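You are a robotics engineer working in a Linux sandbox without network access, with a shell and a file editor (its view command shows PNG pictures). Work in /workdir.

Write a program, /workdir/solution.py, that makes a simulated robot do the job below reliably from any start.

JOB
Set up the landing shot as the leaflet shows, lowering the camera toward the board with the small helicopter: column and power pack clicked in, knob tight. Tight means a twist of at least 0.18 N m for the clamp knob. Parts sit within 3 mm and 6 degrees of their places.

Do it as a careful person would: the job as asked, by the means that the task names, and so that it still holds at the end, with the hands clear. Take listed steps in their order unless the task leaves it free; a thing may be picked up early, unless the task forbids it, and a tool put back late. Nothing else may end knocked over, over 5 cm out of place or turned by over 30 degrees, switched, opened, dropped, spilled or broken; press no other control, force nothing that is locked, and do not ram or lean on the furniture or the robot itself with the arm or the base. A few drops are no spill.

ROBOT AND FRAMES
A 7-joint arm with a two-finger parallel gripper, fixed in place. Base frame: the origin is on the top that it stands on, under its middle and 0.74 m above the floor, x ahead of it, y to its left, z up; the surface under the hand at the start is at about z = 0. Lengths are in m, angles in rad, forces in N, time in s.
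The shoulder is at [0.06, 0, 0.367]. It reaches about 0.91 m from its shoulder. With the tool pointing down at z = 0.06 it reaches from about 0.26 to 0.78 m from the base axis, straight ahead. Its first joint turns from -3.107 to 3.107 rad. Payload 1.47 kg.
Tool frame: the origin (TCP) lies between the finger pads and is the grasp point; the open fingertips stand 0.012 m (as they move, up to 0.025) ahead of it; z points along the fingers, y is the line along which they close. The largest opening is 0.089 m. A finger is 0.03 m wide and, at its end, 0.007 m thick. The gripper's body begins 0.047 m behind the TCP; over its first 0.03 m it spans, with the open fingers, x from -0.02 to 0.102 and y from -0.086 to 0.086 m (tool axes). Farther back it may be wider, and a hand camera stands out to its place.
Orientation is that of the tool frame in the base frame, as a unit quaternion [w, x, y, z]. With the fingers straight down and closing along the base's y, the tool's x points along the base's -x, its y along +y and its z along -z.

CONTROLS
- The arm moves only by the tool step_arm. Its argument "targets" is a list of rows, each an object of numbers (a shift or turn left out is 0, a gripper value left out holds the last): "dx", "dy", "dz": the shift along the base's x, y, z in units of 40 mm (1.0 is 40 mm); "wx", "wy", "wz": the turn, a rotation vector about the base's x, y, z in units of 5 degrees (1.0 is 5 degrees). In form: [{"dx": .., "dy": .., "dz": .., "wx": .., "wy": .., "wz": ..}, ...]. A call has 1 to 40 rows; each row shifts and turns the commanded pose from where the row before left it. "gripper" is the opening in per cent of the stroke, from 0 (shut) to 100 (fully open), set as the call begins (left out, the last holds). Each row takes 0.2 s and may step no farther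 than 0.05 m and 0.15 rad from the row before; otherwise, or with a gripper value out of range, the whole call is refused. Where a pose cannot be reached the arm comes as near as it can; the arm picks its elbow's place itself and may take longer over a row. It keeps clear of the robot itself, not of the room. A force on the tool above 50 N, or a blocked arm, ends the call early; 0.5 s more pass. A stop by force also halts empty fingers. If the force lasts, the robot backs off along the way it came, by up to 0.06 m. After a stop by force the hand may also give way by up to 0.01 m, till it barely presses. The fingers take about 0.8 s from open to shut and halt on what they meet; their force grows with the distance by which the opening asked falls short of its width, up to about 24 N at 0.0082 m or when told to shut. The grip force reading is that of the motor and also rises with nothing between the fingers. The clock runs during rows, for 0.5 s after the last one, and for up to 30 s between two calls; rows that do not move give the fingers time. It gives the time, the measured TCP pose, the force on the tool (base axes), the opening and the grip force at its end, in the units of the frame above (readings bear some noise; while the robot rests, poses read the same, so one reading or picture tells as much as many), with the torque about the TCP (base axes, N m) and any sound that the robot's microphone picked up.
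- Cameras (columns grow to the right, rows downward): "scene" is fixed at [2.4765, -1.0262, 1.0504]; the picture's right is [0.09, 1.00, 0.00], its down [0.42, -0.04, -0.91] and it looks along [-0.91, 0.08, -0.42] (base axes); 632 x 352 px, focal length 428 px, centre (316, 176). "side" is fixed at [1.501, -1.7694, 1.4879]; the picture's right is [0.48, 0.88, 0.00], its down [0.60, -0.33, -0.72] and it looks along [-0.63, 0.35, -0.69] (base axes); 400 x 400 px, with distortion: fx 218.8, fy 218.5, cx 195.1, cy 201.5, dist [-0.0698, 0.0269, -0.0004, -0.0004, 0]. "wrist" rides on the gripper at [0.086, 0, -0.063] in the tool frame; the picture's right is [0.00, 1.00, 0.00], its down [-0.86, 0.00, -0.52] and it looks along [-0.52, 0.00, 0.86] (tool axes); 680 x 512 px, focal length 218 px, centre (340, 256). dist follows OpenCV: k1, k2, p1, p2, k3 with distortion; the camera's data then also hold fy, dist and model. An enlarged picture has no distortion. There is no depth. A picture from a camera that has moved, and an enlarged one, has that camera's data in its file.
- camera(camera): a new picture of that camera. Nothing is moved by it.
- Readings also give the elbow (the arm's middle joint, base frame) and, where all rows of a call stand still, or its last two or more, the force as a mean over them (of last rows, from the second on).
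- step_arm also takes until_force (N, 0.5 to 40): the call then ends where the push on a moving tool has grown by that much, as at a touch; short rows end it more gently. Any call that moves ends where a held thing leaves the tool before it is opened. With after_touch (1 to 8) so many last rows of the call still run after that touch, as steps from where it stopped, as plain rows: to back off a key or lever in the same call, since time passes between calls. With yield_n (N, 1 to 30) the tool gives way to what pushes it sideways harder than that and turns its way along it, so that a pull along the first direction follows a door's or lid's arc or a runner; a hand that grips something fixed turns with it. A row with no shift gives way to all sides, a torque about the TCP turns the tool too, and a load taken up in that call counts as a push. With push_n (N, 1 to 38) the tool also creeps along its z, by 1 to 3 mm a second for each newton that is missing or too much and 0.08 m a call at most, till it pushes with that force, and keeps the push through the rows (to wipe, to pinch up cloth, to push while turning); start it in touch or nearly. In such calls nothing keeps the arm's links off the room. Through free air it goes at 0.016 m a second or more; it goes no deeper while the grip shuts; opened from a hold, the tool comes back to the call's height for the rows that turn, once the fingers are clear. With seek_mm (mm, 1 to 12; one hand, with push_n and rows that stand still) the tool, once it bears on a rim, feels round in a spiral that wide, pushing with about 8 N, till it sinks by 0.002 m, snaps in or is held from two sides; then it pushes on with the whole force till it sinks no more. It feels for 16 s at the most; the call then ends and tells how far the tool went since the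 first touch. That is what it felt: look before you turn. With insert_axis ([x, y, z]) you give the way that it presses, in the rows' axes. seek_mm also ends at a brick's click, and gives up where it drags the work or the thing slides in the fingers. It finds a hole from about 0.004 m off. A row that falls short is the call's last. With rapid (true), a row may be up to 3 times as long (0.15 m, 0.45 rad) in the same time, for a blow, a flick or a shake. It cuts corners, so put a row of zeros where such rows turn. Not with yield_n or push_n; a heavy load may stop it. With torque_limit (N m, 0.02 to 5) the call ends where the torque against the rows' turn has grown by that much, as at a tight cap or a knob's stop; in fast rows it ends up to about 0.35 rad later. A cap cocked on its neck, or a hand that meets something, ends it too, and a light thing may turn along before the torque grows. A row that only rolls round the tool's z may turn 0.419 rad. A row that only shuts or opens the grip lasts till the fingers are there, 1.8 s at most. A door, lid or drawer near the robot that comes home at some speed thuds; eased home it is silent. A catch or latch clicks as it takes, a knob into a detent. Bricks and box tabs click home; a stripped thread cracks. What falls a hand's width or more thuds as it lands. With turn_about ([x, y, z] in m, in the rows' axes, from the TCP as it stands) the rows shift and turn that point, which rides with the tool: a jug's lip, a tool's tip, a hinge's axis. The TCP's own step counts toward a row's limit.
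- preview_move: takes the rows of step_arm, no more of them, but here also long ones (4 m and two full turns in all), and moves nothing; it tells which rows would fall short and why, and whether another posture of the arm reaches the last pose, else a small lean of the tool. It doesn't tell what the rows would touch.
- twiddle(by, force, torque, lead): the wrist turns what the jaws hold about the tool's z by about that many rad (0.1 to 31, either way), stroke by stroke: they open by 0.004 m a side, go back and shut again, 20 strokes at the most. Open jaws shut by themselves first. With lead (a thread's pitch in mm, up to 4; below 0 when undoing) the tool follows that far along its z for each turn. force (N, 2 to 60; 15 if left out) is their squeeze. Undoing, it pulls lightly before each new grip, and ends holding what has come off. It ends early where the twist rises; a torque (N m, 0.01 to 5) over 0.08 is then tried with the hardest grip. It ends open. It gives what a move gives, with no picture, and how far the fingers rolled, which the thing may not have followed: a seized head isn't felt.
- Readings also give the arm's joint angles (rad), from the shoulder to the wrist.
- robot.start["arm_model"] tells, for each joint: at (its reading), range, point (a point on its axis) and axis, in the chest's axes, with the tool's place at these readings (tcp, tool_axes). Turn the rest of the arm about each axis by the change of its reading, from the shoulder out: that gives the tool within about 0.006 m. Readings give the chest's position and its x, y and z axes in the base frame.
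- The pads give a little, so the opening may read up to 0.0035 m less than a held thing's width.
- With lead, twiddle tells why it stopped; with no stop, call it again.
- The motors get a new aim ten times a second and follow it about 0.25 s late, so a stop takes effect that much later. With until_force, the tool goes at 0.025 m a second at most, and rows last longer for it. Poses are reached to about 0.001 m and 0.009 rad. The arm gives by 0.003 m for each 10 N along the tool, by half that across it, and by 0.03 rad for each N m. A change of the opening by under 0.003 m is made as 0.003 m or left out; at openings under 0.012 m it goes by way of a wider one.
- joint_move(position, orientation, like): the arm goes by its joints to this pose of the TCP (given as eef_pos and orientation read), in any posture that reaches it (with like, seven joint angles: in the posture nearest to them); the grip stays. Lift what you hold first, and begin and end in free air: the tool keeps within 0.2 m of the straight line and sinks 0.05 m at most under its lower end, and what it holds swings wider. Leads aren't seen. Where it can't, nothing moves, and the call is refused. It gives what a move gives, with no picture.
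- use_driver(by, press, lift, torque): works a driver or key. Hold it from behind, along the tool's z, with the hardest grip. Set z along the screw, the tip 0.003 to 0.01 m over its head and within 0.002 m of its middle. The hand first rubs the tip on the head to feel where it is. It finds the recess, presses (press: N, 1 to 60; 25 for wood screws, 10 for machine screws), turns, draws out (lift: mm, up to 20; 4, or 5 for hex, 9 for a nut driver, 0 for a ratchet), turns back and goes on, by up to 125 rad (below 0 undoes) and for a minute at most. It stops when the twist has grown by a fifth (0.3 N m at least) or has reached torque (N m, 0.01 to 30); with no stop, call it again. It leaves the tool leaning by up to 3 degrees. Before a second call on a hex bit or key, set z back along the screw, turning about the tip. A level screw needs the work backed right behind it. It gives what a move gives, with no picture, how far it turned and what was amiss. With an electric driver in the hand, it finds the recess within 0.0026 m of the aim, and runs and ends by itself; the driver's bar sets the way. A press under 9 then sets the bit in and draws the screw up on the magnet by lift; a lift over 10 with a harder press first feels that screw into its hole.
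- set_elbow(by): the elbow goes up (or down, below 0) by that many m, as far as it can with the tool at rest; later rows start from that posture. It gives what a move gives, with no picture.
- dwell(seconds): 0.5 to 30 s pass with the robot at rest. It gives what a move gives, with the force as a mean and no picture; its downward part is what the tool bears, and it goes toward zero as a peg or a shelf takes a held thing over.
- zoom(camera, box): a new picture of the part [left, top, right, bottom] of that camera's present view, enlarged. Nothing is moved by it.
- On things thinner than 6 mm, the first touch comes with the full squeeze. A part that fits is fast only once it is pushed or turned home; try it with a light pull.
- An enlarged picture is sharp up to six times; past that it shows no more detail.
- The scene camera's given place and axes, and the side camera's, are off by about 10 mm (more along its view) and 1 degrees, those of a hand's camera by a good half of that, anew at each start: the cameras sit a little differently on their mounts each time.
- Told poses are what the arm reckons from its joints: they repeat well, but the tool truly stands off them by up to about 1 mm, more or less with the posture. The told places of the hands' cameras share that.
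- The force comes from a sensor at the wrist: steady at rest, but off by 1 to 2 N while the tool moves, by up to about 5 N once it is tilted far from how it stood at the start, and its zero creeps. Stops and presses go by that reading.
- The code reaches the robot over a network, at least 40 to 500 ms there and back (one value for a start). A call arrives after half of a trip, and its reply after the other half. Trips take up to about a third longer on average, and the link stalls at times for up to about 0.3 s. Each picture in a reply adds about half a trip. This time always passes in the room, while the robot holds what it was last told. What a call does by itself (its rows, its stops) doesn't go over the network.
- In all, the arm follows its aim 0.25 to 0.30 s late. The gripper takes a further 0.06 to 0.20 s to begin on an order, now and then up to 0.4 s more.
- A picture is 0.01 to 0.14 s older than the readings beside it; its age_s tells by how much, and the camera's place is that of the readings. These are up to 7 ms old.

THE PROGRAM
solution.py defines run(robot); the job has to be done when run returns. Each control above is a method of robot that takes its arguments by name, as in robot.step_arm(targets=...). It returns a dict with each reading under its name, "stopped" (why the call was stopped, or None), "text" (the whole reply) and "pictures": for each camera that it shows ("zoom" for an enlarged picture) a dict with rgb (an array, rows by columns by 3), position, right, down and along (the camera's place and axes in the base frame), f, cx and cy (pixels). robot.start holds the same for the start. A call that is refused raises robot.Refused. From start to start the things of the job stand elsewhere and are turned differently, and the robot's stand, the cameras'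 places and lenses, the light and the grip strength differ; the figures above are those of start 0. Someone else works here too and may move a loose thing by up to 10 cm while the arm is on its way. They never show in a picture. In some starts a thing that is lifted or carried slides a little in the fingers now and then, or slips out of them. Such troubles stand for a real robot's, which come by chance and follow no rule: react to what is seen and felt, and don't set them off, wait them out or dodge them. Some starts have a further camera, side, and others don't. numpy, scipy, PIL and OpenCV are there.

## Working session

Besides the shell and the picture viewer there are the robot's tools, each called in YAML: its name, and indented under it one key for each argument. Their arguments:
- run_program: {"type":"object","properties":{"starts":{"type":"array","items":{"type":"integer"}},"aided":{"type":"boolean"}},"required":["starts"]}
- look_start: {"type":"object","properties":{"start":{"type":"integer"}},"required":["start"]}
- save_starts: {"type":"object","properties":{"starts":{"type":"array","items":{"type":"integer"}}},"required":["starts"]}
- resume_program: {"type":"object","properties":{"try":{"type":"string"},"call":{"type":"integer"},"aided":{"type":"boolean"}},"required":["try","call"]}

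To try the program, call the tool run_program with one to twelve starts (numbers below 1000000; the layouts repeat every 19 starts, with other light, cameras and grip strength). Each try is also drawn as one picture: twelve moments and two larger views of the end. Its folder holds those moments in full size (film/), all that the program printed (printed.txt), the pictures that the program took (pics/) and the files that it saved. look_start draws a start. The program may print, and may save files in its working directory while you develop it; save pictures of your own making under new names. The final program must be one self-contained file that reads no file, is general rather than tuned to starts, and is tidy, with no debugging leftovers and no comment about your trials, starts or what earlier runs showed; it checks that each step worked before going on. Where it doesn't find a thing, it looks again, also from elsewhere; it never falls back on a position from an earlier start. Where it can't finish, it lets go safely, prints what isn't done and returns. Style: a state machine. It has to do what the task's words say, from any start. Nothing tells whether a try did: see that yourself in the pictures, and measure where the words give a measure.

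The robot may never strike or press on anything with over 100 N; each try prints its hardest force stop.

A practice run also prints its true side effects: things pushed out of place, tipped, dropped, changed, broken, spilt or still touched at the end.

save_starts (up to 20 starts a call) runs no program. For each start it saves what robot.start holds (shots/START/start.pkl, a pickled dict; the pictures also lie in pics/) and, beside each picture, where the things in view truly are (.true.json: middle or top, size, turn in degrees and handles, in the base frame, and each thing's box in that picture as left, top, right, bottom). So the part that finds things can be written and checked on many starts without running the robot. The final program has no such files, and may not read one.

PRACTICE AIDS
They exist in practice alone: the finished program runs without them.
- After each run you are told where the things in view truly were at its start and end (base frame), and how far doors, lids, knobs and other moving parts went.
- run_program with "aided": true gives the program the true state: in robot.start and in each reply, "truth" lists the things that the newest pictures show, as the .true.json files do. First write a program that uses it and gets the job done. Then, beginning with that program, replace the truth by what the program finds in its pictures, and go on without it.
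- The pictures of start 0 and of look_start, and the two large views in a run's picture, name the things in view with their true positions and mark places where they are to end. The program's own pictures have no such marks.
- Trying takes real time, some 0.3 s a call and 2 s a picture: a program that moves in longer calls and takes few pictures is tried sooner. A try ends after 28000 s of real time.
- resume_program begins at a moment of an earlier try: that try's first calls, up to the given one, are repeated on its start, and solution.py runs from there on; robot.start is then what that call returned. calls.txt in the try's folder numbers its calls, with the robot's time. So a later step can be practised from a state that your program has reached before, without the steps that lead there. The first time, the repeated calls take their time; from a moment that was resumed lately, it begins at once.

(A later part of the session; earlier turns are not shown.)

```bash
cd /workdir; cat src/90_job.py
```

```text
# ----------------------------------------------------------------- the job
LOOKOUTS = [(0.25, -0.1), (0, -0.25), (-0.25, -0.1), (0, 0), (0.33, 0.1), (-0.33, 0.1), (0.3, -0.3), (-0.3, -0.3)]
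SEARCH_HEIGHT = 0.18
HOVER = 0.008
SEATED = 0.003
PROUD = {COLUMN: 0.001, KNOB: 0.007, PACK: 0.0035}  # how high these rest till they are made fast
KNOB_TORQUE = 0.26
PUSHES = (8, 11, 14, 17, 20, 23, 26, 29, 32, 36)
SHIFT_TOLERANCE, TURN_TOLERANCE = 0.003, np.radians(6)
MOST_ATTEMPTS, MOST_TRIES, MOST_TROUBLES = 3, 12, 30


class Job:
    """The state machine: each state does one step, checks it and gives the next state."""

    def __init__(self, robot):
        self.robot, self.scene = robot, Scene()
        self.pilot = Pilot(robot, self.scene)
        self.arm, self.spotter = self.pilot.arm, Spotter(self.pilot)
        self.grasps = {part: Grasps(part, self.pilot.planner) for part in PARTS}
        self.done, self.tries, self.attempts, self.troubles, self.clicks = [], collections.Counter(), 0, 0, 0
        self.part = self.grasp = self.width = self.stage = self.goal = None

    def run(self, state):
        while state is not None:
            try:
                state = state()
            except Trouble as trouble:
                print(f'{state.__name__}: {trouble}')
                self.troubles += 1
                state = (None if state == self.give_up else
                         self.recover if self.troubles < MOST_TROUBLES else self.give_up)
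        missing = [part.name for part in PARTS if part not in self.done]
        print('Not done: ' + ', '.join(missing) if missing else 'The landing shot is set up.')

    # Getting to know the table
    def find_board(self):
        arm, tried = self.arm, []
        view = arm.look()
        for way in (0, 0.8, -0.8, 1.6, -1.6, 0.4, -0.4, None):
            spot, self.scene.board = find_board(view)
            if self.scene.board is not None:
                self.scene.floor = SEARCH_HEIGHT
                return self.calibrate
            if way is not None:
                self.pilot.face(apply(flat(0, 0, way), (0.48, 0, 0)) if spot is None else spot, 0.45, 0.3, tried[-2:])
                tried.append(arm.pose)
                view = arm.look()
        raise Trouble('the board does not show')

    def calibrate(self):
        arm, scene, tried, views, seen = self.arm, self.scene, [], [], []
        for _ in range(10):
            self.pilot.face(scene.board[:3, 3], 0.3, 0.45, tried[-4:])
            tried.append(arm.pose)
            view = arm.look(apply(scene.board, BOARD.v), 0.03)
            T = place_board(view, scene.board[:3, 3] * (1, 1, 0))
            if T is not None:
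                views.append(view)
                seen.append(fit(BOARD, T, [view], np.array([0.02] * 3 + [0.03] * 3), 0.003)[0])
            if len(views) >= 5:
                mount, board, miss = calibrate(views[-5:], seen[-5:], scene.board)
                if miss < 0.0015:
                    arm.mount, scene.board = mount, board
                    return self.find_leaflet
        raise Trouble('the views of the board disagree')

    def find_leaflet(self):
        scene, tried = self.scene, []
        for _ in range(4):
            self.pilot.face(apply(scene.board, (0, 0.2, 0.12)), 0.36, 0.8, tried)
            tried.append(self.arm.pose)
            scene.leaflet = place_leaflet(self.arm.look(), scene.board)
            if scene.leaflet is not None:
                break
        return self.survey

    def survey(self):
        """Look over the table till every part is found, first where the lost ones were last."""
        scene, tried = self.scene, {}
        scene.floor = SEARCH_HEIGHT
        lost = [part for part in scene.missing() if part in scene.lost_at]
        places = [scene.lost_at[part] * (1, 1, 0) for part in lost]
        places += [apply(scene.board, (*lookout, 0)) for lookout in LOOKOUTS]
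        for thorough, (k, place) in itertools.product((False, True), enumerate(places)):
            if scene.missing():
                try:
                    self.pilot.face(place, 0.42, 0.2 + 0.3 * thorough, tried.get(k, ()))
                except Trouble:
                    continue
                tried[k] = [self.arm.pose]
                self.spotter.scan(thorough)
                if k < len(lost) and lost[k] in scene.missing():
                    self.spotter.identify([lost[k]], scene.ground_under(place), thorough)
                self.spotter.examine()
        if self.next_part() in scene.missing():
            raise Trouble(f'the {self.next_part().name} does not show')
        scene.floor = CARRY_HEIGHT
        return self.choose

    def next_part(self):
        return next((part for part in PARTS if part not in self.done), None)

    # Fetching a part
    def choose(self):
        """Plan how to take the next part."""
        scene, self.grasp = self.scene, None
        self.spotter.examine()
        self.done = [part for part in self.done if part in scene.parts]
        self.part = part = self.next_part()
        if part is None:
            return self.inspect
        if part not in scene.parts:
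            return self.survey
        if part not in SCENERY and not self.tries[part]:
            self.part = part = next(filter(self.is_hemmed_in, PARTS[PARTS.index(part) + 1:]), part)
        self.tries[part] += 1
        if self.tries[part] > MOST_TRIES:
            return self.give_up
        self.grasp, twin, self.stage = self.grasps[part].plan(scene, part is not self.next_part())
        scene.parts[part], self.width = scene.parts[part] @ twin, self.grasps[part].widths[self.grasp]
        return self.approach

    def is_hemmed_in(self, part):
        """Whether a later part should be moved now, as the rig would be in the way of getting it."""
        scene, cost = self.scene, self.grasps[part].least_cost
        return part in scene.parts and self.tries[part] < 4 and cost(scene.at_turn_of(part)) > cost(scene) + 1

    def grasp_pose(self):
        return self.scene.parts[self.part] @ self.grasps[self.part].poses[self.grasp]

    def has_moved(self, planned):
        """Look at the part again; tells whether it is gone, or too far from where the plan had it."""
        part, scene = self.part, self.scene
        if part in scene.parts:
            self.spotter.relocate(part, [self.arm.look(apply(scene.parts[part], part.shape.v), 0.02)])
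        return (part not in scene.parts or part in scene.unsure or norm(self.grasp_pose()[:3, 3] - planned[:3, 3]) > 0.012
                or norm(rotation_between(self.grasp_pose(), planned)) > 0.2
                or hand_gaps(self.grasp_pose()[None], self.width, LEAST_SLACK, scene.boxes(part))[0] < -0.001)

    def approach(self):
        """Go over the part and see that it and its neighbours are still there."""
        part, scene, tool = self.part, self.scene, self.grasp_pose()
        q, cost = self.grasps[part].postures(tool[None], scene.boxes(part), 0.06, near=self.arm.q)
        if np.isinf(cost[0]):
            raise Trouble(f'the {part.name} is out of reach')
        height = max(CARRY_HEIGHT, apply(scene.parts[part], part.shape.v)[:, 2].max() + 0.012)
        self.arm.set_opening(self.width + 0.022)
        self.pilot.travel(over(tool @ BACK_OFF, self.pilot.load(), 0, height), q[0])
        self.spotter.scan()
        return self.choose if self.has_moved(tool) else self.pick

    def pick(self):
        """Slide in round the part, grip it and lift it."""
        arm, pilot, part, tool = self.arm, self.pilot, self.part, self.grasp_pose()
        arm.set_opening(widest_opening(tool, self.width, self.scene.boxes(part)))
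        arm.go_to(tool @ BACK_OFF)
        if self.has_moved(tool):
            pilot.rise()
            return self.choose
        tool = self.grasp_pose()
        if not arm.can_move_to(tool):
            raise Trouble(f'the {part.name} is out of reach')
        arm.go_to(tool @ BACK_OFF)
        pilot.slide_to(tool)
        pilot.take(part, self.width)
        pilot.rise(0.03)
        self.attempts = 0
        return self.carry

    # Putting it in its place
    def carry(self):
        """Bring the part over its home, or over a place on the table where it can be taken anew."""
        pilot, part, scene = self.pilot, self.part, self.scene
        self.spotter.measure_held(self.look_at_held())
        hold, self.attempts = self.grasps[part].only(inv(pilot.in_hand), self.width), self.attempts + 1
        for at_home, goals in self.destinations():
            rise = (part.depth if at_home else 0.03) + 0.03
            cost = hold.rate(goals, scene.boxes(), rise)[0]
            if not at_home:
                cost[clearance(carried(goals, part.spheres), scene.boxes()) < 0.008] = np.inf
            if np.isfinite(cost).any():
                goals = goals[cost < cost.min() + 0.3]
                q, cost = hold.postures(goals @ hold.poses[0], scene.boxes(), rise, -1, self.arm.q)
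                if np.isfinite(cost).any():
                    self.goal = goals[cost.argmin()]
                    pilot.travel(over(self.goal @ hold.poses[0], pilot.load(), rise), q[cost.argmin()])
                    return self.align if at_home else self.set_down
        raise Trouble(f'there is no place for the {part.name} as it is held')

    def destinations(self):
        """Sets of poses for the held part, the most wanted first, and whether they are its home."""
        part, scene = self.part, self.scene
        if self.stage is not None:
            yield False, self.stage[None]
        elif part is self.next_part() and self.attempts <= MOST_ATTEMPTS:
            yield True, scene.home(part) @ part.twins
        spots = scene.free_spots(part, self.arm.pose[:3, 3] * (1, 1, 0))
        for gap, stance in itertools.product((0, 0.004, 0.008), part.stances if spots else ()):
            yield False, np.array([flat(*spot[:2], yaw, gap) @ stance @ twin for spot in spots
                                   for yaw in np.arange(12) * np.pi / 6 for twin in part.twins])

    def look_at_held(self, *more):
        return self.arm.look(np.vstack([apply(self.arm.pose @ self.pilot.in_hand, self.part.shape.v), *more]))

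    def set_down(self):
        """Stand the part on the table."""
        pilot = self.pilot
        self.spotter.measure_held(self.look_at_held())
        tool = self.goal @ inv(pilot.in_hand)
        self.arm.go_to(shift(0, 0, 0.03) @ tool)
        if pilot.lower(tool[2, 3], 3) > 0.005:
            self.stage = None
            raise Trouble(f'something is under the {self.part.name}')
        pilot.release(shift(0, 0, -apply(self.goal, self.part.shape.v)[:, 2].min()) @ self.goal)
        self.scene.unsure.add(self.part)
        return self.choose

    def align(self):
        """Hover over the seat, and line the part up with it by pictures that show both."""
        arm, pilot, part = self.arm, self.pilot, self.part
        for _ in range(4):
            view = self.look_at_held(apply(self.goal, circle(0.03, part.depth, n=8)))
            self.spotter.measure_held(view)
            seat = self.spotter.measure_seat(part, view, [(part.shape, arm.pose @ pilot.in_hand)])
            self.goal = self.goal if seat is None else part.turned_like(seat, self.goal)
            tool = self.goal @ inv(pilot.in_hand)
            if hand_gaps(tool[None], self.width, LEAST_SLACK, self.scene.boxes())[0] < -0.001:
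                raise Trouble(f'the {part.name} has slid in the fingers')
            tool[2, 3] += part.depth + HOVER
            near = norm(tool[:3, 3] - arm.aim[:3, 3]) < 0.002 and norm(rotation_between(tool, arm.aim)) < 0.03
            arm.go_to(tool, 0.008)
            if near:
                return self.seat
        raise Trouble(f'the {part.name} does not hold still')

    def seat(self):
        """Feel the part down into its seat, and round for the hole if it bears on the rim."""
        arm, pilot, part = self.arm, self.pilot, self.part
        level = (self.goal @ inv(pilot.in_hand))[2, 3] + PROUD.get(part, 0)
        self.clicks = arm.clicks
        left = pilot.lower(level, 3 if part in SCENERY else 5)
        if left > SEATED and part not in SCENERY:
            arm.step([{}] * 3, push_n=8, seek_mm=3, insert_axis=[0, 0, -1])
            left = arm.pose[2, 3] - level
        if left > SEATED + 0.002 * (part in SCENERY) or not pilot.is_holding():
            raise Trouble(f'the {part.name} does not go down')
        return self.tighten if part is KNOB else self.release

    def tighten(self):
        """Screw the knob down till it is tight."""
        arm = self.arm
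        for _ in range(5):
            arm.read(arm.call('twiddle', by=20, force=15, torque=KNOB_TORQUE, lead=1.25))
            if arm.stopped:
                break
        tight = 'rose to the torque' in str(arm.stopped)
        self.pilot.release(self.goal)
        if not tight:
            raise Trouble('the knob does not get tight')
        return self.check

    def release(self):
        self.pilot.release(self.goal)
        return self.press if self.part in (COLUMN, PACK) and self.arm.clicks == self.clicks else self.check

    def press(self):
        """Press the part home with the shut fingertips till it snaps in."""
        arm, pilot, part, scene = self.arm, self.pilot, self.part, self.scene
        top = apply(self.goal, (0, 0, part.shape.v[:, 2].max() + fingertip(0)))
        tools = np.array([frame(self.goal[:3, :3] @ turn(0, 0, yaw) @ turn(0, np.pi, 0), top)
                          for yaw in np.arange(8) * np.pi / 4])
        q, cost = self.grasps[part].postures(tools, scene.boxes(), 0, near=arm.q)
        gap = clearance(carried(tools, hand_spheres(0)[PAD_SPHERES:]), scene.boxes(part))
        cost += np.where(gap > 0.004, 2 * np.maximum(0, 1 - gap / 0.03), np.inf)
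        if np.isinf(cost.min()):
            raise Trouble(f'the top of the {part.name} is out of reach')
        tool = tools[cost.argmin()]
        pilot.travel(tool @ BACK_OFF, q[cost.argmin()])
        arm.set_opening(0)
        arm.go_to(shift(0, 0, 0.012) @ tool)
        if abs(pilot.lower(tool[2, 3] + PROUD[part], 4)) < 0.005:
            for force in PUSHES:
                if arm.clicks == self.clicks:
                    arm.step([{}] * 8, push_n=force)
        arm.go_to(tool @ BACK_OFF, 0.008)
        if arm.clicks == self.clicks:
            raise Trouble(f'the {part.name} did not snap in')
        return self.check

    # Checking
    def is_home(self, part, share):
        """Whether a part was seen at its home: within this share of the tolerances where it is free to stray."""
        scene = self.scene
        if part not in scene.parts or part.bearer not in (None, *scene.parts):
            return False
        T, home = scene.parts[part], scene.home(part)
        shifted = norm(T[:3, 3] - home[:3, 3]) / SHIFT_TOLERANCE
        turned_off = norm(rotation_between(T, home)) / TURN_TOLERANCE
        if part in SCENERY:
            return max(shifted, turned_off) < share
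        return part in scene.fast or shifted < 1.5 and turned_off < (share if part is CAMERA else 1.5)

    def check(self):
        """See that the part sits as it should, and well within the tolerances."""
        part, scene = self.part, self.scene
        parts = [BRACKET, KNOB] if part is KNOB else [part]
        if part in PROUD:
            scene.fast.update(parts)
        self.spotter.measure_placed(parts, apply(self.goal, part.shape.middle), 0.2, 2)
        if self.is_home(part, 0.6 if self.tries[part] < 6 else 0.9):
            self.done.append(part)
        return self.choose

    def inspect(self):
        """With the hand clear, see that nothing has been disturbed."""
        self.spotter.measure_placed(PARTS, apply(self.scene.board, (0, -0.02, 0.1)), 0.32, 3)
        self.done = [part for part in PARTS if part not in SCENERY or self.is_home(part, 1)]
        return self.choose if len(self.done) < len(PARTS) else None

    # Trouble
    def recover(self):
        """Get clear of things, then go on with what the hand holds, or look again."""
        arm, pilot, scene, part = self.arm, self.pilot, self.scene, self.part
        arm.rest()
        if scene.board is None or arm.mount is CAMERA_IN_TOOL:
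            return self.find_board
        if pilot.is_holding():
            pilot.lift_out()
            return self.carry
        if pilot.held is not None:
            scene.lost_at[part], pilot.held = apply(arm.pose @ pilot.in_hand, part.balance), None
        elif part in scene.parts and part not in scene.fast and part not in self.done:
            scene.unsure.add(part)
            if self.grasp is not None:
                self.grasps[part].shunned.append(self.grasp_pose())
        pilot.back_out()
        return self.survey

    def give_up(self):
        """Lower what the hand holds till it rests, and leave it."""
        arm, pilot = self.arm, self.pilot
        if pilot.is_holding():
            pilot.lower(arm.aim[2, 3] - lowest(arm.aim, pilot.load()), 3)
            pilot.release(arm.pose @ pilot.in_hand)
        pilot.back_out()


def run(robot):
    job = Job(robot)
    job.run(job.find_board)
```

```bash
cd /workdir; cat src/70_spotter.py src/60_pilot.py
```

```text
LIKELY, POSSIBLE = 0.45, 0.33
HOLDS = np.array([[(0.0007, 0.0004, 0.0007, 0.006, 0.015, 0.006), (0.006, 0.0004, 0.006, 0.01, 0.2, 0.01)],
                  [(0.001, 0.001, 0.0005, 0.015, 0.015, 0.08), (0.006, 0.002, 0.006, 0.1, 0.2, 0.1)]])
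SLIDES = [(x, 0, z, 0, a, 0) for x, z in ((0, 0), (0, 0.008), (0.008, 0.004), (-0.008, 0.004)) for a in (0, 0.2, -0.2)]


class Spotter:
    """Keeps the scene, and the pose of what the hand holds, true to what the hand camera sees."""

    def __init__(self, pilot):
        self.pilot, self.arm, self.scene = pilot, pilot.arm, pilot.scene

    def scan(self, thorough=False):
        """From one wide picture, forget the parts that have left their places and look for the missing ones."""
        scene, view = self.scene, self.arm.look()
        scene.map_table(view)
        for part, T in list(scene.parts.items()):
            if has_left(part, T, view, scene.bodies(part)):
                scene.lose(part)
        for colour in dict.fromkeys(part.colour for part in scene.missing()):
            for spot in list(strangers(view, scene.bodies(), colour))[:5]:
                wanted = [part for part in scene.missing() if part.colour == colour]
                if wanted and not scene.is_taken(spot + 0.015 * UP):
                    self.identify(wanted, scene.ground_under(spot), thorough)

    def identify(self, parts, spot, thorough):
        """Enter in the scene the one of these parts that lies near a spot, if any does."""
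        scene, found = self.scene, []
        view = self.arm.look(spot[None] + 0.02 * UP, max(part.shape.radius for part in parts) + 0.045)
        for part in parts:
            any_way = thorough or part in self.pilot.handled
            stances = part.rests if any_way else part.stances[:2 if part in (COLUMN, PACK) else 1]
            T, rated = locate(part, [view], spot, 0.065 if part.shape.radius > 0.04 else 0.035, scene.bodies(), stances)
            if rated > (POSSIBLE if any_way else LIKELY) and not scene.is_taken(apply(T, part.balance)):
                found.append((rated, part, T, any_way))
        if found:
            _, part, T, any_way = max(found, key=lambda entry: entry[0])
            scene.parts[part] = T
            if any_way:
                scene.unsure.add(part)

    def relocate(self, part, views, stances=()):
        """Measure a part anew where it was last seen, or forget it if it isn't about there."""
        scene, old = self.scene, self.scene.parts[part]
        spot = scene.ground_under(apply(old, part.balance))
        T, rated = locate(part, views, spot, 0.02, scene.bodies(part), [shift(*-spot) @ old, *stances])
        if rated > LIKELY or rated > POSSIBLE and (len(views) > 1 or norm(T[:3, 3] - old[:3, 3]) < 0.005):
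            scene.parts[part] = part.turned_like(T, old)
        else:
            scene.lose(part)

    def examine(self):
        """Measure the parts that may lie any way round, from three sides."""
        while self.scene.unsure:
            part, views = self.scene.unsure.pop(), []
            middle = apply(self.scene.parts[part], part.shape.middle)
            for _ in range(3):
                self.pilot.face(middle, 0.2, 0.55, [view.tool for view in views])
                views.append(self.arm.look(middle[None], part.shape.radius + 0.03))
            self.relocate(part, views, part.rests)

    def measure_held(self, view):
        """Find how the held part sits between the fingers: near where it was gripped, unless it has slid."""
        pilot, tool = self.pilot, self.arm.pose
        part, gripped, pivot = pilot.held, tool @ pilot.anchor, tool @ shift(0, 0, 0.008)
        firm, loose = HOLDS[int(part in BOULDERS)]

        def fitted(guess, sigma):
            return fit(part.shape, guess, [view], sigma, 0.005, self.scene.bodies(), pivot, part.blur)

        T, support = fitted(gripped, firm)
        slides = SLIDES if support < max(0.55, pilot.support - 0.06) else SLIDES[:1]
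        slid, better = max((fitted(pivot @ twist(np.array(slide)) @ inv(pivot) @ gripped, loose) for slide in slides),
                           key=lambda found: found[1])
        if better > support + 0.04:
            T, support, pilot.anchor = slid, better, inv(tool) @ part.turned_like(slid, gripped)
        if support < 0.4:
            raise Trouble(f'the {part.name} does not show in the hand')
        pilot.in_hand, pilot.support = inv(tool) @ part.turned_like(T, gripped), support

    def measure_seat(self, part, view, held=()):
        """Where a part's home appears in a view, or None if its bearer doesn't show."""
        scene, bearer, home = self.scene, part.bearer, self.scene.home(part)
        shape, T = (BOARD_CLOSE, scene.board) if bearer is None else (bearer.shape, scene.parts[bearer])
        others = [body for body in scene.bodies(bearer) if body[0] is not BOARD] + list(held)
        tilt, yaw = {BRACKET: (0.01, 0.02), CAMERA: (0.01, 0.03), COLUMN: (0.002, 0.01)}.get(bearer, (0.002, 0.003))
        sigma = np.array([0.002, 0.002, 0.0005, tilt, tilt, yaw])
        seen, support = fit(shape, T, [view], sigma, 0.004, others, shift(*home[:3, 3] + part.depth * UP))
        return levelled(seen @ part.seat) if support > 0.4 else None

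    def measure_placed(self, parts, point, distance, sides):
        """Look at placed parts from several sides and enter where they are, forgetting those that don't show."""
        scene, tried, views = self.scene, [], {part: [] for part in parts}
        homes = {part: scene.home(part) for part in parts}
        for _ in range(sides):
            self.pilot.face(point, distance, 0.65, tried)
            tried.append(self.arm.pose)
            for part in parts:
                view = self.arm.look(apply(scene.parts[part], part.shape.v), 0.022)
                seat = self.measure_seat(part, view)
                if seat is not None:
                    view.pose = shift(*(homes[part] - seat)[:3, 3]) @ view.pose
                views[part].append(view)
        for part in parts:
            old, sigma = scene.parts[part], np.array([0.004, 0.004, 0.002, 0.03, 0.03, 0.15])
            T, support = fit(part.shape, old, views[part], sigma, 0.006, scene.bodies(part), blur=part.blur)
            scene.parts[part] = part.turned_like(T if support > LIKELY else old, homes[part])
            if support <= LIKELY:
                scene.lose(part)


class Scene:
    """What is known of the table, and the floor above which the hand is safe from what is not known."""

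    def __init__(self):
        self.board = self.leaflet = None
        self.parts, self.lost_at, self.fast, self.unsure, self.floor = {}, {}, set(), set(), 0.29
        self.spots = np.array([(x, y, 0.) for x in np.arange(-0.8, 0.8, 0.025) for y in np.arange(-0.8, 0.8, 0.025)])
        self.is_table = np.zeros(len(self.spots), bool)

    def boxes(self, but=None):
        boxes = list(STAND_BOXES)
        if self.board is not None:
            boxes += placed(self.board, BOARD_BOXES + WALL_BOXES)
            if self.leaflet is None:
                boxes += placed(self.board, [box(640, 300, 0, 280, 0, 270)])
        if self.leaflet is not None:
            boxes += placed(self.leaflet, LEAFLET_BOXES)
        return boxes + [b for part, T in self.parts.items() if part is not but for b in placed(T, part.boxes)]

    def bodies(self, but=None):
        fixed = [(STAND, np.eye(4)), (BOARD, self.board), (LEAFLET, self.leaflet)]
        loose = [(part.shape, T) for part, T in self.parts.items() if part is not but]
        return [(shape, T) for shape, T in fixed + loose if T is not None]

    def home(self, part):
        """Where the leaflet puts a part, going by where its bearer is."""
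        return levelled((self.board if part.bearer is None else self.parts[part.bearer]) @ part.seat)

    def at_turn_of(self, part):
        """The scene as it will be once the parts before this one are in their places."""
        scene = copy.copy(self)
        scene.parts = dict(self.parts)
        for earlier in PARTS[:PARTS.index(part)]:
            scene.parts[earlier] = scene.home(earlier)
        return scene

    def ground_under(self, point):
        """The spot on the board or the table under a point."""
        on_board = (np.abs(apply(inv(self.board), point)[:2]) < BOARD_BOXES[0][1][:2]).all()
        return np.array([*point[:2], GROUND / 1000 * on_board])

    def is_taken(self, point):
        """Whether a point lies within a known part, the robot's stand or the leaflet."""
        boxes = STAND_BOXES + [b for part, T in self.parts.items() for b in placed(T, part.boxes)]
        boxes += [] if self.leaflet is None else placed(self.leaflet, LEAFLET_BOXES[:1])
        return clearance(np.array([[*point, 0.]]), boxes) < 0.002

    def lose(self, part):
        if part not in self.fast:
            self.lost_at[part] = apply(self.parts.pop(part), part.shape.middle)
            self.unsure.discard(part)

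    def missing(self):
        return [part for part in PARTS if part not in self.parts]

    def map_table(self, view):
        uv = view.project(self.spots)
        seen = view.contains(uv)
        self.is_table[seen] |= view.colours['table'][tuple(uv[seen].astype(int).T[::-1])]

    def free_spots(self, part, near):
        """Roomy places on the table for a part, within easy reach and not far from near, the best first."""
        outside, edges = self.spots[~self.is_table], ConvexHull(self.spots[self.is_table, :2]).equations
        inland = (self.spots[:, :2] @ edges[:, :2].T + edges[:, 2]).max(1) < -0.04 - norm(part.shape.v - part.balance).max()
        spots = np.array([spot for spot in self.spots[inland & (np.abs(norm(self.spots) - 0.48) < 0.17)]
                          if norm(outside - spot).min() > 0.045]).reshape(-1, 3)
        ball = np.column_stack([spots + (0, 0, 0.02), np.full(len(spots), part.shape.radius + 0.03)])
        cost = -40 * clearance(ball[:, None], self.boxes(part)) + 4 * np.abs(norm(spots) - 0.48) + norm(spots - near)
        best = []
        for spot in spots[np.argsort(cost)]:
            if all(norm(spot - other) > 0.09 for other in best):
                best.append(spot)
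        return best[:4]


ATTITUDES = np.array([frame(turn(lean * np.cos(way), lean * np.sin(way), 0) @ turn(0, 0, yaw) @ turn(0, np.pi, 0))
                      for lean in (0, 0.3, 0.6, 0.9) for way in np.arange(8 if lean else 1) * np.pi / 4
                      for yaw in np.arange(12) * np.pi / 6])


class Pilot:
    """Takes the hand, and what it holds, through the free space of the scene."""

    def __init__(self, robot, scene):
        self.arm, self.planner, self.scene = Arm(robot), Planner(robot.start), scene
        self.held = self.in_hand = self.anchor = self.support = None
        self.handled = set()

    def load(self):
        spheres = hand_spheres(self.arm.width)
        return spheres if self.held is None else np.vstack([spheres, carried(self.in_hand, self.held.spheres)])

    def travel(self, T, q):
        """Go by the joints to the pose T in the posture q, in legs short enough to run as planned."""
        kin = self.planner.kin
        legs = self.planner.route(self.arm.q, q, self.scene.boxes(), self.load(), self.scene.floor, self.is_holding())
        here = self.arm.q
        while legs:
            way = kin.forward(np.linspace(here, legs[0], 11))[0]
            path = way[:, :3, 3]
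            if (norm(path - np.linspace(path[0], path[-1], 11)).max() < 0.1
                    and path[:, 2].min() > min(path[0, 2], path[-1, 2]) - 0.03):
                try:
                    self.arm.swing_to(way[-1] if len(legs) > 1 else T, legs[0])
                    here = legs.pop(0)
                    continue
                except Refusal:
                    if np.abs(legs[0] - here).max() < 0.1:
                        raise
            legs.insert(0, (here + legs[0]) / 2)

    def face(self, point, distance, slant, unlike=()):
        """Bring the camera to see the point from about this far and this far off the vertical,
        with the hand turned otherwise than in the poses unlike."""
        boxes = self.scene.boxes()
        for scale in (1, 1.25, 1.6, 2.2):
            poses = ATTITUDES.copy()
            aim = apply(self.arm.mount, scale * distance * unit(np.array([0, -0.3, 1])))
            poses[:, :3, 3] = point - poses[:, :3, :3] @ aim
            rays = unit(apply(poses, self.arm.mount[:3, 3]) - point)
            cost = 2 * np.abs(np.arccos(rays[:, 2]) - slant)
            for T in unlike:
                cost += 0.6 * np.maximum(0, 1.4 - Rot.from_matrix(poses[:, :3, :3] @ T[:3, :3].T).magnitude())
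                cost += 1.5 * np.maximum(0, 0.45 - norm(poses[:, 2, :3] - T[2, :3]))
            sight = point + rays[:, None] * np.linspace(0.05, scale * distance, 12)[:, None]
            cost += 2 * (clearance(np.dstack([sight, np.full(sight.shape[:2], 0.01)]), boxes) < 0)
            load = self.load()
            free = (clearance(carried(poses, load), boxes) > 0.025) & (lowest(poses, load) > self.scene.floor)
            if free.any():
                q, strain = self.planner.postures(poses[free, None], boxes, self.arm.q)
                best = np.argmin(strain + cost[free])
                if strain[best] + cost[free][best] < 1.5 * scale:
                    return self.travel(poses[free][best], q[best])
        raise Trouble('no place to look from')

    def rise(self, least=0.):
        """Go straight up to carrying height."""
        top = over(self.arm.aim, self.load(), least)
        if top[2, 3] > self.arm.aim[2, 3] + 0.002:
            self.arm.go_to(top, 0.012)

    def slide_to(self, T):
        """Move the open hand in to a pose, minding any touch."""
        if not self.arm.move_to(T, 0.005, until_force=5) and not self.arm.move_to(T, 0.002, until_force=5):
            if norm(T[:3, 3] - self.arm.pose[:3, 3]) > 0.003:
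                raise Trouble('the hand met something')

    def take(self, part, width):
        """Shut the fingers on a part that should be this wide between them."""
        self.arm.set_opening(0)
        self.handled.add(part)
        if abs(self.arm.width + 0.0005 - width) > 0.004:
            self.arm.set_opening(max(width, self.arm.width) + LEAST_SLACK)
            raise Trouble(f'the fingers missed the {part.name}')
        self.held, self.in_hand = part, inv(self.arm.pose) @ self.scene.parts.pop(part)
        self.anchor, self.support = self.in_hand, 0.

    def is_holding(self):
        return self.held is not None and self.arm.width > 0.008

    def lift_out(self):
        """Raise the held part clear of whatever is under it."""
        for _ in range(5):
            self.rise(0.012)
            if clearance(carried(self.arm.pose, self.load()), self.scene.boxes()) > 0.01:
                break

    def back_out(self):
        """Draw the empty hand back if it is among things, and rise."""
        hand = carried(self.arm.pose, self.load())
        if min(clearance(hand, self.scene.boxes()), lowest(np.eye(4), hand) - 0.03) < 0.015:
            self.arm.move_to(self.arm.aim @ BACK_OFF, 0.008, until_force=15)
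        self.rise()

    def lower(self, level, force):
        """Take the tool down toward a level till it meets this force; gives how far above the level it stays."""
        arm = self.arm
        arm.move_by(-(arm.aim[2, 3] - level + 0.005) * UP, step=0.002, until_force=force)
        return arm.pose[2, 3] - level

    def release(self, T):
        """Let go of the held part at the pose T, slide back from it and rise."""
        arm, part = self.arm, self.held
        arm.set_opening(widest_opening(arm.pose, arm.width + 0.0015, self.scene.boxes()))
        self.scene.parts[part], self.held = T, None
        arm.go_to(arm.aim @ BACK_OFF, 0.008)
        self.rise()
```

```bash
cd /workdir; cat src/55_grasp.py src/40_detect.py
```

```text
# ------------------------------------------------------------------ grasps
BACK_OFF = shift(0, 0, -0.055)
CARRY_HEIGHT = 0.085
LEAST_SLACK = 0.008


def over(tools, spheres, rise=0., height=CARRY_HEIGHT):
    """The tool poses lifted by rise, and further till what rides on them is at this height."""
    lifted = np.array(tools)
    lifted[..., 2, 3] += np.maximum(rise, height - lowest(lifted, spheres))
    return lifted


def widest_opening(tool, width, boxes):
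    """The roomiest opening round a part of this width with which the hand slides clear of the boxes."""
    for slack in (0.022, 0.016, 0.012):
        opening = min(width + slack, STROKE)
        if hand_gaps(tool[None], width, slack, boxes)[0] > 0.0025 and lowest(tool, hand_spheres(opening)) > 0.001:
            return opening
    return width + LEAST_SLACK


def hand_gaps(tools, width, slack, boxes):
    """How clear of the boxes the hand stays as it slides in to these poses with some slack, and shuts."""
    gap = clearance(carried(tools, hand_spheres(width)), boxes)
    for back in (0, 0.012, 0.03, 0.055):
        live = gap > 0
        spheres = carried(tools[live] @ shift(0, 0, -back), hand_spheres(min(width + slack, STROKE)))
        gap[live] = np.minimum(gap[live], clearance(spheres, boxes))
    return gap


class Grasps:
    """The ways to hold one part, as tool poses in its frame. A family shares a grip and an attitude."""

    def __init__(self, part, planner):
        self.part, self.planner, self.shunned, self.margin = part, planner, [], 0.0015
        families = [family for grip in part.grips for family in self.families(grip) if len(family[0])]
        self.poses, self.widths, self.cost, self.depth, self.aside = map(np.concatenate, zip(*families))
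        self.family = np.repeat(np.arange(len(families)), [len(family[0]) for family in families])
        self.aside += 2.5 * np.maximum(0, 0.5 - unit(apply(self.poses, CAMERA_IN_TOOL[:3, 3]))[:, 2])
        if part is KNOB:
            self.aside[(self.poses[:, 2, 2] > -0.999) | (norm(self.poses[:, :2, 3]) > 1e-4)] = np.inf

    def families(self, grip):
        part, centre, tip = self.part, grip.points.mean((0, 1)), fingertip(grip.width)
        down = -UP if abs(grip.axis[2]) < 0.99 else np.array([1., 0, 0])
        z = unit(down - (down @ grip.axis) * grip.axis)
        upright = np.column_stack([np.cross(grip.axis, z), grip.axis, z])
        grid = np.array(list(itertools.product(np.arange(-12, 13) * 0.005, [0], np.arange(-24, 33) * 0.002)))
        flips = (0, np.pi) if part.folds == 1 or abs(grip.axis[2]) > 0.99 else (0,)
        hand = hand_spheres(grip.width)[PAD_SPHERES:]
        if part not in BOULDERS:
            hand = np.vstack([hand, hand_spheres(grip.width + 0.005)[:PAD_SPHERES]])
        for lean, flip in itertools.product(np.arange(24) * np.pi / 12, flips):
            R = upright @ turn(0, lean, 0) @ turn(0, 0, flip)
            spots = (grip.points - centre) @ R
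            low, high = spots.min((0, 1)) - (0.015, 0, 0), spots.max((0, 1)) + (0.015, 0, 0.033)
            ends = grid[((grid > low) & (grid < high))[:, ::2].all(1)]
            aside, behind = (ends[:, None, None, k] - spots[..., k] for k in (0, 2))
            inside = np.minimum(0.015 - np.abs(aside), np.minimum(behind, 0.033 - behind)).min(2)
            held = np.clip(1 + (inside - grip.margin) / 0.003, 0, 1)
            cover = held.sum(1)
            good = np.nonzero((cover >= grip.share * cover.max()) & (held.max(1) == 1))[0]
            contact = held[good] @ spots.mean(1) / cover[good, None]
            lever = norm((contact - (part.balance - centre) @ R)[:, ::2])
            cost = (0.8 * (1 - cover[good] / cover.max()) + part.weight * lever / 0.06
                    + 20 * np.abs(contact[:, 0] - ends[good, 0]) + 10 * np.abs(ends[good, 2] - contact[:, 2] - 0.012))
            poses = np.tile(frame(R), (len(good), 1, 1))
            poses[:, :3, 3] = centre + (ends[good] - (0, 0, tip)) @ R.T
            rows = [np.nonzero(ends[good, 2] == depth)[0] for depth in np.unique(ends[good, 2])]
            order = np.unique([row[k] for row in rows for k in (0, cost[row].argmin(), len(row) // 2, -1)])
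            order = order[clearance(carried(poses[order], hand), part.boxes) > 0.002]
            yield (poses[order], np.full(len(order), grip.width), cost[order], ends[good[order], 2],
                   25 * norm((centre + contact[order] @ R.T)[:, :2]) * (part.bearer is not None))

    def only(self, pose, width):
        """The one grasp that the hand has."""
        hold = copy.copy(self)
        hold.poses, hold.widths, hold.margin, hold.shunned = pose[None], np.array([width]), 0., []
        hold.cost, hold.depth, hold.aside, hold.family = np.zeros((4, 1), int)
        return hold

    def over_table(self, poses):
        """Tool poses (grasp, pose) for the part at these poses, and their costs with only the table in the way."""
        tools = poses @ self.poses[:, None]
        lean = np.arccos(np.clip(-tools[..., 2, 2], -1, 1))
        cost = np.where(lean < 1.62, 0.7 * lean ** 2 + 2 * np.abs(tools[..., 2, 1]), np.inf)
        for width in np.unique(self.widths):
            rows = self.widths == width
            height = np.minimum(*(lowest(tools[rows], hand_spheres(width + slack)) for slack in (0, 0.02)))
            cost[rows] += np.where(height > 0.8 * self.margin, np.maximum(0, 0.5 - height / 0.006), np.inf)
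        return tools, cost

    def rate(self, poses, boxes, rise, wanted=True):
        """The cost of each wanted grasp (rows) with the part at each pose (columns); infinite where the hand
        or the arm can't slide in, shut and lift the part by rise."""
        tools, cost = self.over_table(poses)
        cost[~np.broadcast_to(wanted, len(cost))] = np.inf
        for width in np.unique(self.widths):
            i, j = np.nonzero(np.isfinite(cost) & (self.widths == width)[:, None])
            gap = hand_gaps(tools[i, j], width, LEAST_SLACK, boxes)
            cost[i, j] += np.where(gap > self.margin, 1.5 * np.maximum(0, 1 - gap / 0.009) ** 2, np.inf)
        i, j = np.nonzero(np.isfinite(cost))
        if len(i):
            group = np.unique(self.family[i] * len(poses) + j, return_inverse=True)[1]
            order = np.lexsort((self.depth[i], group))
            first = np.searchsorted(group[order], np.arange(group.max() + 1))
            shallow, deep = order[first], order[np.r_[first[1:], len(order)] - 1]
            strain = self.postures(tools[i[deep], j[deep]], boxes, rise)[1][group]
            shallow = shallow[np.isinf(strain[shallow])]
            if len(shallow):
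                strain[shallow] = self.postures(tools[i[shallow], j[shallow]], boxes, rise)[1]
            cost[i, j] += strain
            for T in self.shunned:
                like = (np.abs(tools[i, j, :3, :3] - T[:3, :3]).max((1, 2)) < 0.3)
                cost[i, j] += 1.5 * (like & (norm(tools[i, j, :3, 3] - T[:3, 3]) < 0.06))
        return cost

    def postures(self, tools, boxes, rise, order=1, near=None):
        """Postures and costs for sliding in to these tool poses and lifting, or in the opposite order."""
        backed, hand = tools @ BACK_OFF, hand_spheres(0.05)
        track = [over(backed, hand), backed, tools, over(tools, hand, rise)]
        return self.planner.postures(np.stack(track[::order], 1), boxes, near)

    def ways_down(self):
        """Poses in which to let go of the part on the table, from each of which it settles in one of its stances;
        for each that stance's index, and for each grasp (rows) and pose (columns) the best twin and its cost."""
        part, poses, settles, twins, costs = self.part, [], [], [], []
        for k, stance in enumerate(part.stances):
            for way, tilt in [(0, 0)] + [(way, 0.4) for way in np.arange(8) * np.pi / 4]:
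                poses.append(part.set_on_table(turn(tilt * np.cos(way), tilt * np.sin(way), 0) @ stance[:3, :3]))
                cost = self.over_table(poses[-1] @ part.twins)[1]
                settles.append(k)
                twins.append(cost.argmin(1))
                costs.append(cost.min(1) + 5 * tilt)
        return poses, np.array(settles), np.transpose(twins), np.transpose(costs)

    def least_cost(self, scene):
        """The cost of the easiest grasp of the part where it lies."""
        part = self.part
        return (self.rate(scene.parts[part] @ part.twins, scene.boxes(part), 0.06).min(1) + self.cost).min()

    def plan(self, scene, early=False, regrasp=1.6):
        """The best grasp of the part, as its index and the part's twin that it is for, and the pose on the
        table at which to set the part down, if it is taken early or can't well be taken straight home."""
        part, then = self.part, scene.at_turn_of(self.part) if early else scene
        here, boxes = scene.parts[part], scene.boxes(part)
        pick = self.rate(here @ part.twins, boxes, 0.06)
        finish = self.rate(then.home(part) @ part.twins, then.boxes(part), part.depth + 0.03).min(1) + self.aside
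        _, settles, _, down = self.ways_down
        settled, after = np.searchsorted(settles, settles), self.cost + finish
        for _ in range(3):
            by_table = regrasp + down + 0.8 * (settles > 0) + (down + after[:, None]).min(0)[settled]
            after = self.cost + np.minimum(finish, by_table.min(1))
        onward = self.cost[:, None] + np.column_stack([by_table, finish + (np.inf if early else 0)])
        spots, in_the_way = scene.free_spots(part, here[:3, 3]), boxes + then.boxes(part) * early
        for attempt in itertools.count():
            total = pick.min(1)[:, None] + onward
            best, way = np.unravel_index(total.argmin(), total.shape)
            twin, family = pick[best].argmin(), np.nonzero(self.family == self.family[best])[0]
            if np.isinf(total[best, way]):
                raise Trouble(f'no way to grasp the {part.name}')
            tools = here @ part.twins[twin] @ self.poses[family]
            tools[:, :2, 3] += 0.004 * unit(tools[:, :2, 3])
            pick[family[np.isinf(self.postures(tools, boxes, 0.06)[1])], twin] = np.inf
            if np.isfinite(pick[best, twin]):
                stage = None if way == len(settles) else self.stage(best, way, settled[way], after, in_the_way, spots)
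                if way == len(settles) or stage is not None:
                    return best, part.twins[twin], stage
                onward[family if attempt < 20 else slice(None), way] = np.inf

    def stage(self, grasp, way, settled, after, boxes, spots):
        """Where the part is best let go from a grasp in one of the ways down, to be taken anew once it has settled."""
        (rests, _, twin_for, down), twins, best = self.ways_down, self.part.twins, (np.inf, None)
        useful = down[:, settled] + after < (down[:, settled] + after).min() + 0.7
        for rank, spot in enumerate(spots):
            places = np.array([flat(*spot[:2], yaw) for yaw in np.arange(12) * np.pi / 6])
            poses = places @ rests[way] @ twins[twin_for[grasp, way]]
            put = self.rate(poses, boxes, 0.06, np.arange(len(after)) == grasp)[grasp]
            take = [self.rate(places @ rests[settled] @ twins[k], boxes, 0.06, useful & (twin_for[:, settled] == k))
                    for k in np.unique(twin_for[useful, settled])]
            body = clearance(carried(poses, self.part.spheres), boxes)
            cost = put + (np.min(take, 0) + after[:, None]).min(0) + 0.2 * rank
            cost += np.where(body > 0.012, -10 * body, np.inf)
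            if cost.min() < best[0]:
                best = (cost.min(), poses[cost.argmin()])
        return best[1]


# ---------------------------------------------------------- finding things
def patches(mask):
    """The pixels (column, row) of each connected patch of a mask, the largest first."""
    count, labels, stats, _ = cv2.connectedComponentsWithStats(mask.astype(np.uint8))
    for label in 1 + np.argsort(-stats[1:, cv2.CC_STAT_AREA]):
        if stats[label, cv2.CC_STAT_AREA] >= 16:
            yield np.argwhere(labels == label)[:, ::-1]


def thinned(mask, size):
    return cv2.morphologyEx(mask.astype(np.uint8), cv2.MORPH_OPEN, np.ones((size, size), np.uint8)) > 0


def sweep(shape, stance, arc, view, spot, reach, others=(), colour=None, step=0.003, keep=3):
    """Slide a shape in a stance about a spot and turn it through an arc; gives the distinct poses in
    which its edges best meet those in the view, and among them those next to its colour."""
    scale = min(1., 1.6 * view.pixel_size(spot) / step)
    small = cv2.resize(view.smooth, None, fx=scale, fy=scale, interpolation=cv2.INTER_AREA)
    small = 2 * small - small.mean(2, keepdims=True)
    across, down = (cv2.Sobel(small, cv2.CV_32F, *order) / 8 for order in ((1, 0), (0, 1)))
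    total = (across ** 2 + down ** 2).mean(2) + 0.03 ** 2
    maps = np.array([(((np.cos(a) * across + np.sin(a) * down) ** 2).mean(2) / total) ** 2
                     for a in np.arange(8) * np.pi / 8])
    if colour is not None:
        near = cv2.resize(view.colours[colour].astype(np.float32), small.shape[1::-1], interpolation=cv2.INTER_AREA)
        maps *= 0.35 + 0.65 * cv2.dilate(near, np.ones((3, 3), np.uint8))
    maps = np.pad(maps, ((0, 0), (1, 1), (1, 1)))
    line = np.arange(-round(reach / step), round(reach / step) + 1) * step
    slides, found = np.array(list(itertools.product(line, line))), []
    for yaw in np.linspace(0, arc, max(1, round(arc * shape.radius / (1.5 * step))), endpoint=False):
        T = flat(*spot[:2], yaw, spot[2]) @ stance
        idx = view.visible_edges(shape, T, others)
        idx = idx[::1 + len(idx) // 130]
        if len(idx) > 15:
            points = apply(T, shape.points[idx])
            uv = view.project(points)
            tangent = view.project(points + 1e-4 * shape.along[idx] @ T[:3, :3].T) - uv
            bins = np.round(np.arctan2(-tangent[:, 0], tangent[:, 1]) * 8 / np.pi).astype(int) % 8
            rates = np.stack([view.project(points + 0.01 * axis) - uv for axis in np.eye(3)[:2]], 1) / 0.01
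            cells = np.clip(scale * (uv[:, None] + slides @ rates + 0.5) + 1, 0, np.array(small.shape[1::-1]) + 1)
            score = maps[bins[:, None], cells[..., 1].astype(int), cells[..., 0].astype(int)].mean(0)
            found.append((score.max(), shift(*slides[score.argmax()], 0) @ T))
    best = []
    for _, T in sorted(found, key=lambda entry: -entry[0]):
        if len(best) < keep and all(norm(rotation_between(T, other)) > 0.4 for other in best):
            best.append(T)
    return best


def find_board(view):
    """The middle of the largest sand-coloured patch within reach, and the board's pose if it shows well."""
    for pixels in itertools.islice(patches(thinned(view.colours['sand'], 3)), 4):
        (x, y), (a, b), angle = cv2.minAreaRect(view.on_level(pixels, FLOOR / 1000)[:, :2].astype(np.float32))
        if np.hypot(x, y) < 1 and 0.08 < min(a, b) and max(a, b) < 0.45:
            spot = np.array([x, y, 0.])
            return spot, place_board(view, spot)
    return None, None


def place_board(view, spot):
    """The board's pose as it appears in a view, or None."""
    fits = [fit(BOARD, T, [view], np.array([0.02] * 3 + [0.03] * 3), 0.015)
            for T in sweep(BOARD, np.eye(4), 2 * np.pi, view, spot, 0.05, step=0.008)]
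    pose, support = max(fits, key=lambda found: found[1], default=(None, 0))
    return pose if support > 0.62 else None


def place_leaflet(view, board):
    """The leaflet's pose behind the board, or None."""
    usual = board @ LEAFLET_USUALLY
    guesses = sweep(LEAFLET, flat(0, 0, yaw_of(usual) - 0.5), 1., view, usual[:3, 3], 0.16, colour='pale', step=0.008)
    fits = [fit(LEAFLET, T, [view], on_table(0.02, 0.1), 0.02, blur=0.001) for T in guesses]
    pose, support = max(fits, key=lambda found: found[1], default=(None, 0))
    return pose if support > 0.62 else None


def label_contrast(view, T):
    """How much darker the place of the power pack's label is than the plain strip under it."""
    if apply(inv(T), view.pose[:3, 3])[1] > -0.04:
        return 0.
    shades = []
    for low in (14, 4):
        uv = view.project(apply(T, np.array(patch((-10, 10), (-10, -10), (low, low + 8))) / 1000))
        shade = cv2.remap(view.smooth[..., 0], uv[None].astype(np.float32), None, cv2.INTER_LINEAR)
        shades.append(np.percentile(shade, 90) - shade.mean())
    return float(np.clip(4 * (shades[0] - shades[1]), -0.3, 0.3))


def likeness(part, T, view, others):
    """How well a part is in sight, and the pixels of its colour fill its outline and end at it, from 0 to 1."""
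    points = apply(T, part.spheres[:, :3])
    in_sight = view.contains(view.project(points)) & ~view.hidden(points, [view.hand, *others])
    rim = max(2, int(0.004 / view.pixel_size(T[:3, 3])))
    inside, masked = view.outline([(part.shape, T)]), view.outline([view.hand], 2)
    around = view.outline([(part.shape, T)], rim) & ~inside & ~masked & ~view.outline(others, rim // 2)
    inside &= ~masked
    if inside.sum() < 20:
        return 0.
    own = view.colours[part.colour]
    return (min(1., in_sight.mean() / 0.7) * min(1., own[inside].mean() / 0.35)
            * (1 - own[around].sum() / max(around.sum(), 1)))


def rating(part, T, support, views, others):
    """How well a pose of a part with this share of its edges found agrees with the views, from 0 to about 1."""
    return np.mean([support * likeness(part, T, view, others)
                    + (max(label_contrast(view, T @ twin) for twin in part.twins) if part is PACK else 0)
                    for view in views])


def locate(part, views, spot, reach, others, stances):
    """The likeliest pose of a part that rests near a spot in one of these stances, rather in the first or upright,
    and its rating. Given several views, the part may also lean or lie higher."""
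    best = (None, 0.)
    for (k, stance), view in itertools.product(enumerate(stances), views[:2]):
        level = abs(stance[2, 2]) > 0.999
        resting = on_table(0.005, 0.2) + (0 if level else np.array([0, 0, 0.0005, 0.01, 0.01, 0]))
        priors = [(resting, 0.04 * (k == 0 or stance[2, 2] > 0.999)), (np.repeat([0.005, 0.2], 3), -0.04)][:len(views)]
        arc = 2 * np.pi / (part.folds if level else 1)
        guesses = sweep(part.shape, stance, arc, view, spot, reach, others, part.colour, keep=4 // len(priors))
        for guess, (sigma, bonus) in itertools.product(guesses, priors):
            T, support = fit(part.shape, guess, views, sigma, 0.005, others, blur=part.blur)
            sunk = max(0, spot[2] - 0.0015 - apply(T, part.shape.v)[:, 2].min())
            rated = rating(part, T, support, views, others) + bonus - 20 * sunk
            if rated > best[1]:
                best = (T, rated)
    return best


def has_left(part, T, view, others):
    """Whether a view shows mostly bare ground and few of a part's edges where it is thought to be."""
    inside = view.outline([(part.shape, T)])
    shown = inside & ~view.outline([view.hand] + [body for body in others if body[0] is not BOARD], 2)
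    if not view.contains(view.project(apply(T, part.shape.v))).all() or shown.sum() < max(40, 0.7 * inside.sum()):
        return False
    return ((view.colours['table'] | view.colours['sand'])[shown].mean() > 0.6
            and fit(part.shape, T, [view], on_table(0.002, 0.03), 0.003, others, blur=part.blur)[1] < 0.45)


def strangers(view, bodies, colour):
    """Spots where a patch of this colour lies on the table or the board, and none of the bodies accounts for it."""
    bodies = [(BOARD_TRIM if shape is BOARD else shape, T) for shape, T in bodies
              if shape is not BOARD or colour in ('pale', 'dark')]
    known = view.outline([view.hand], 4) | view.outline(bodies, 2)
    ground = view.colours['table'] | view.colours['sand']
    for pixels in patches(thinned(view.colours[colour] & ~known, 3)):
        spots = view.on_level(pixels, 0.02)
        (left, top), (right, bottom) = np.maximum(pixels.min(0) - 14, 0), pixels.max(0) + 14
        if (0.018 < norm(np.ptp(spots, axis=0)) < 0.3 and norm(spots.mean(0)) < 1.05
                and ground[top:bottom, left:right].mean() > 0.25):
            yield spots.mean(0) * [1, 1, 0]
```

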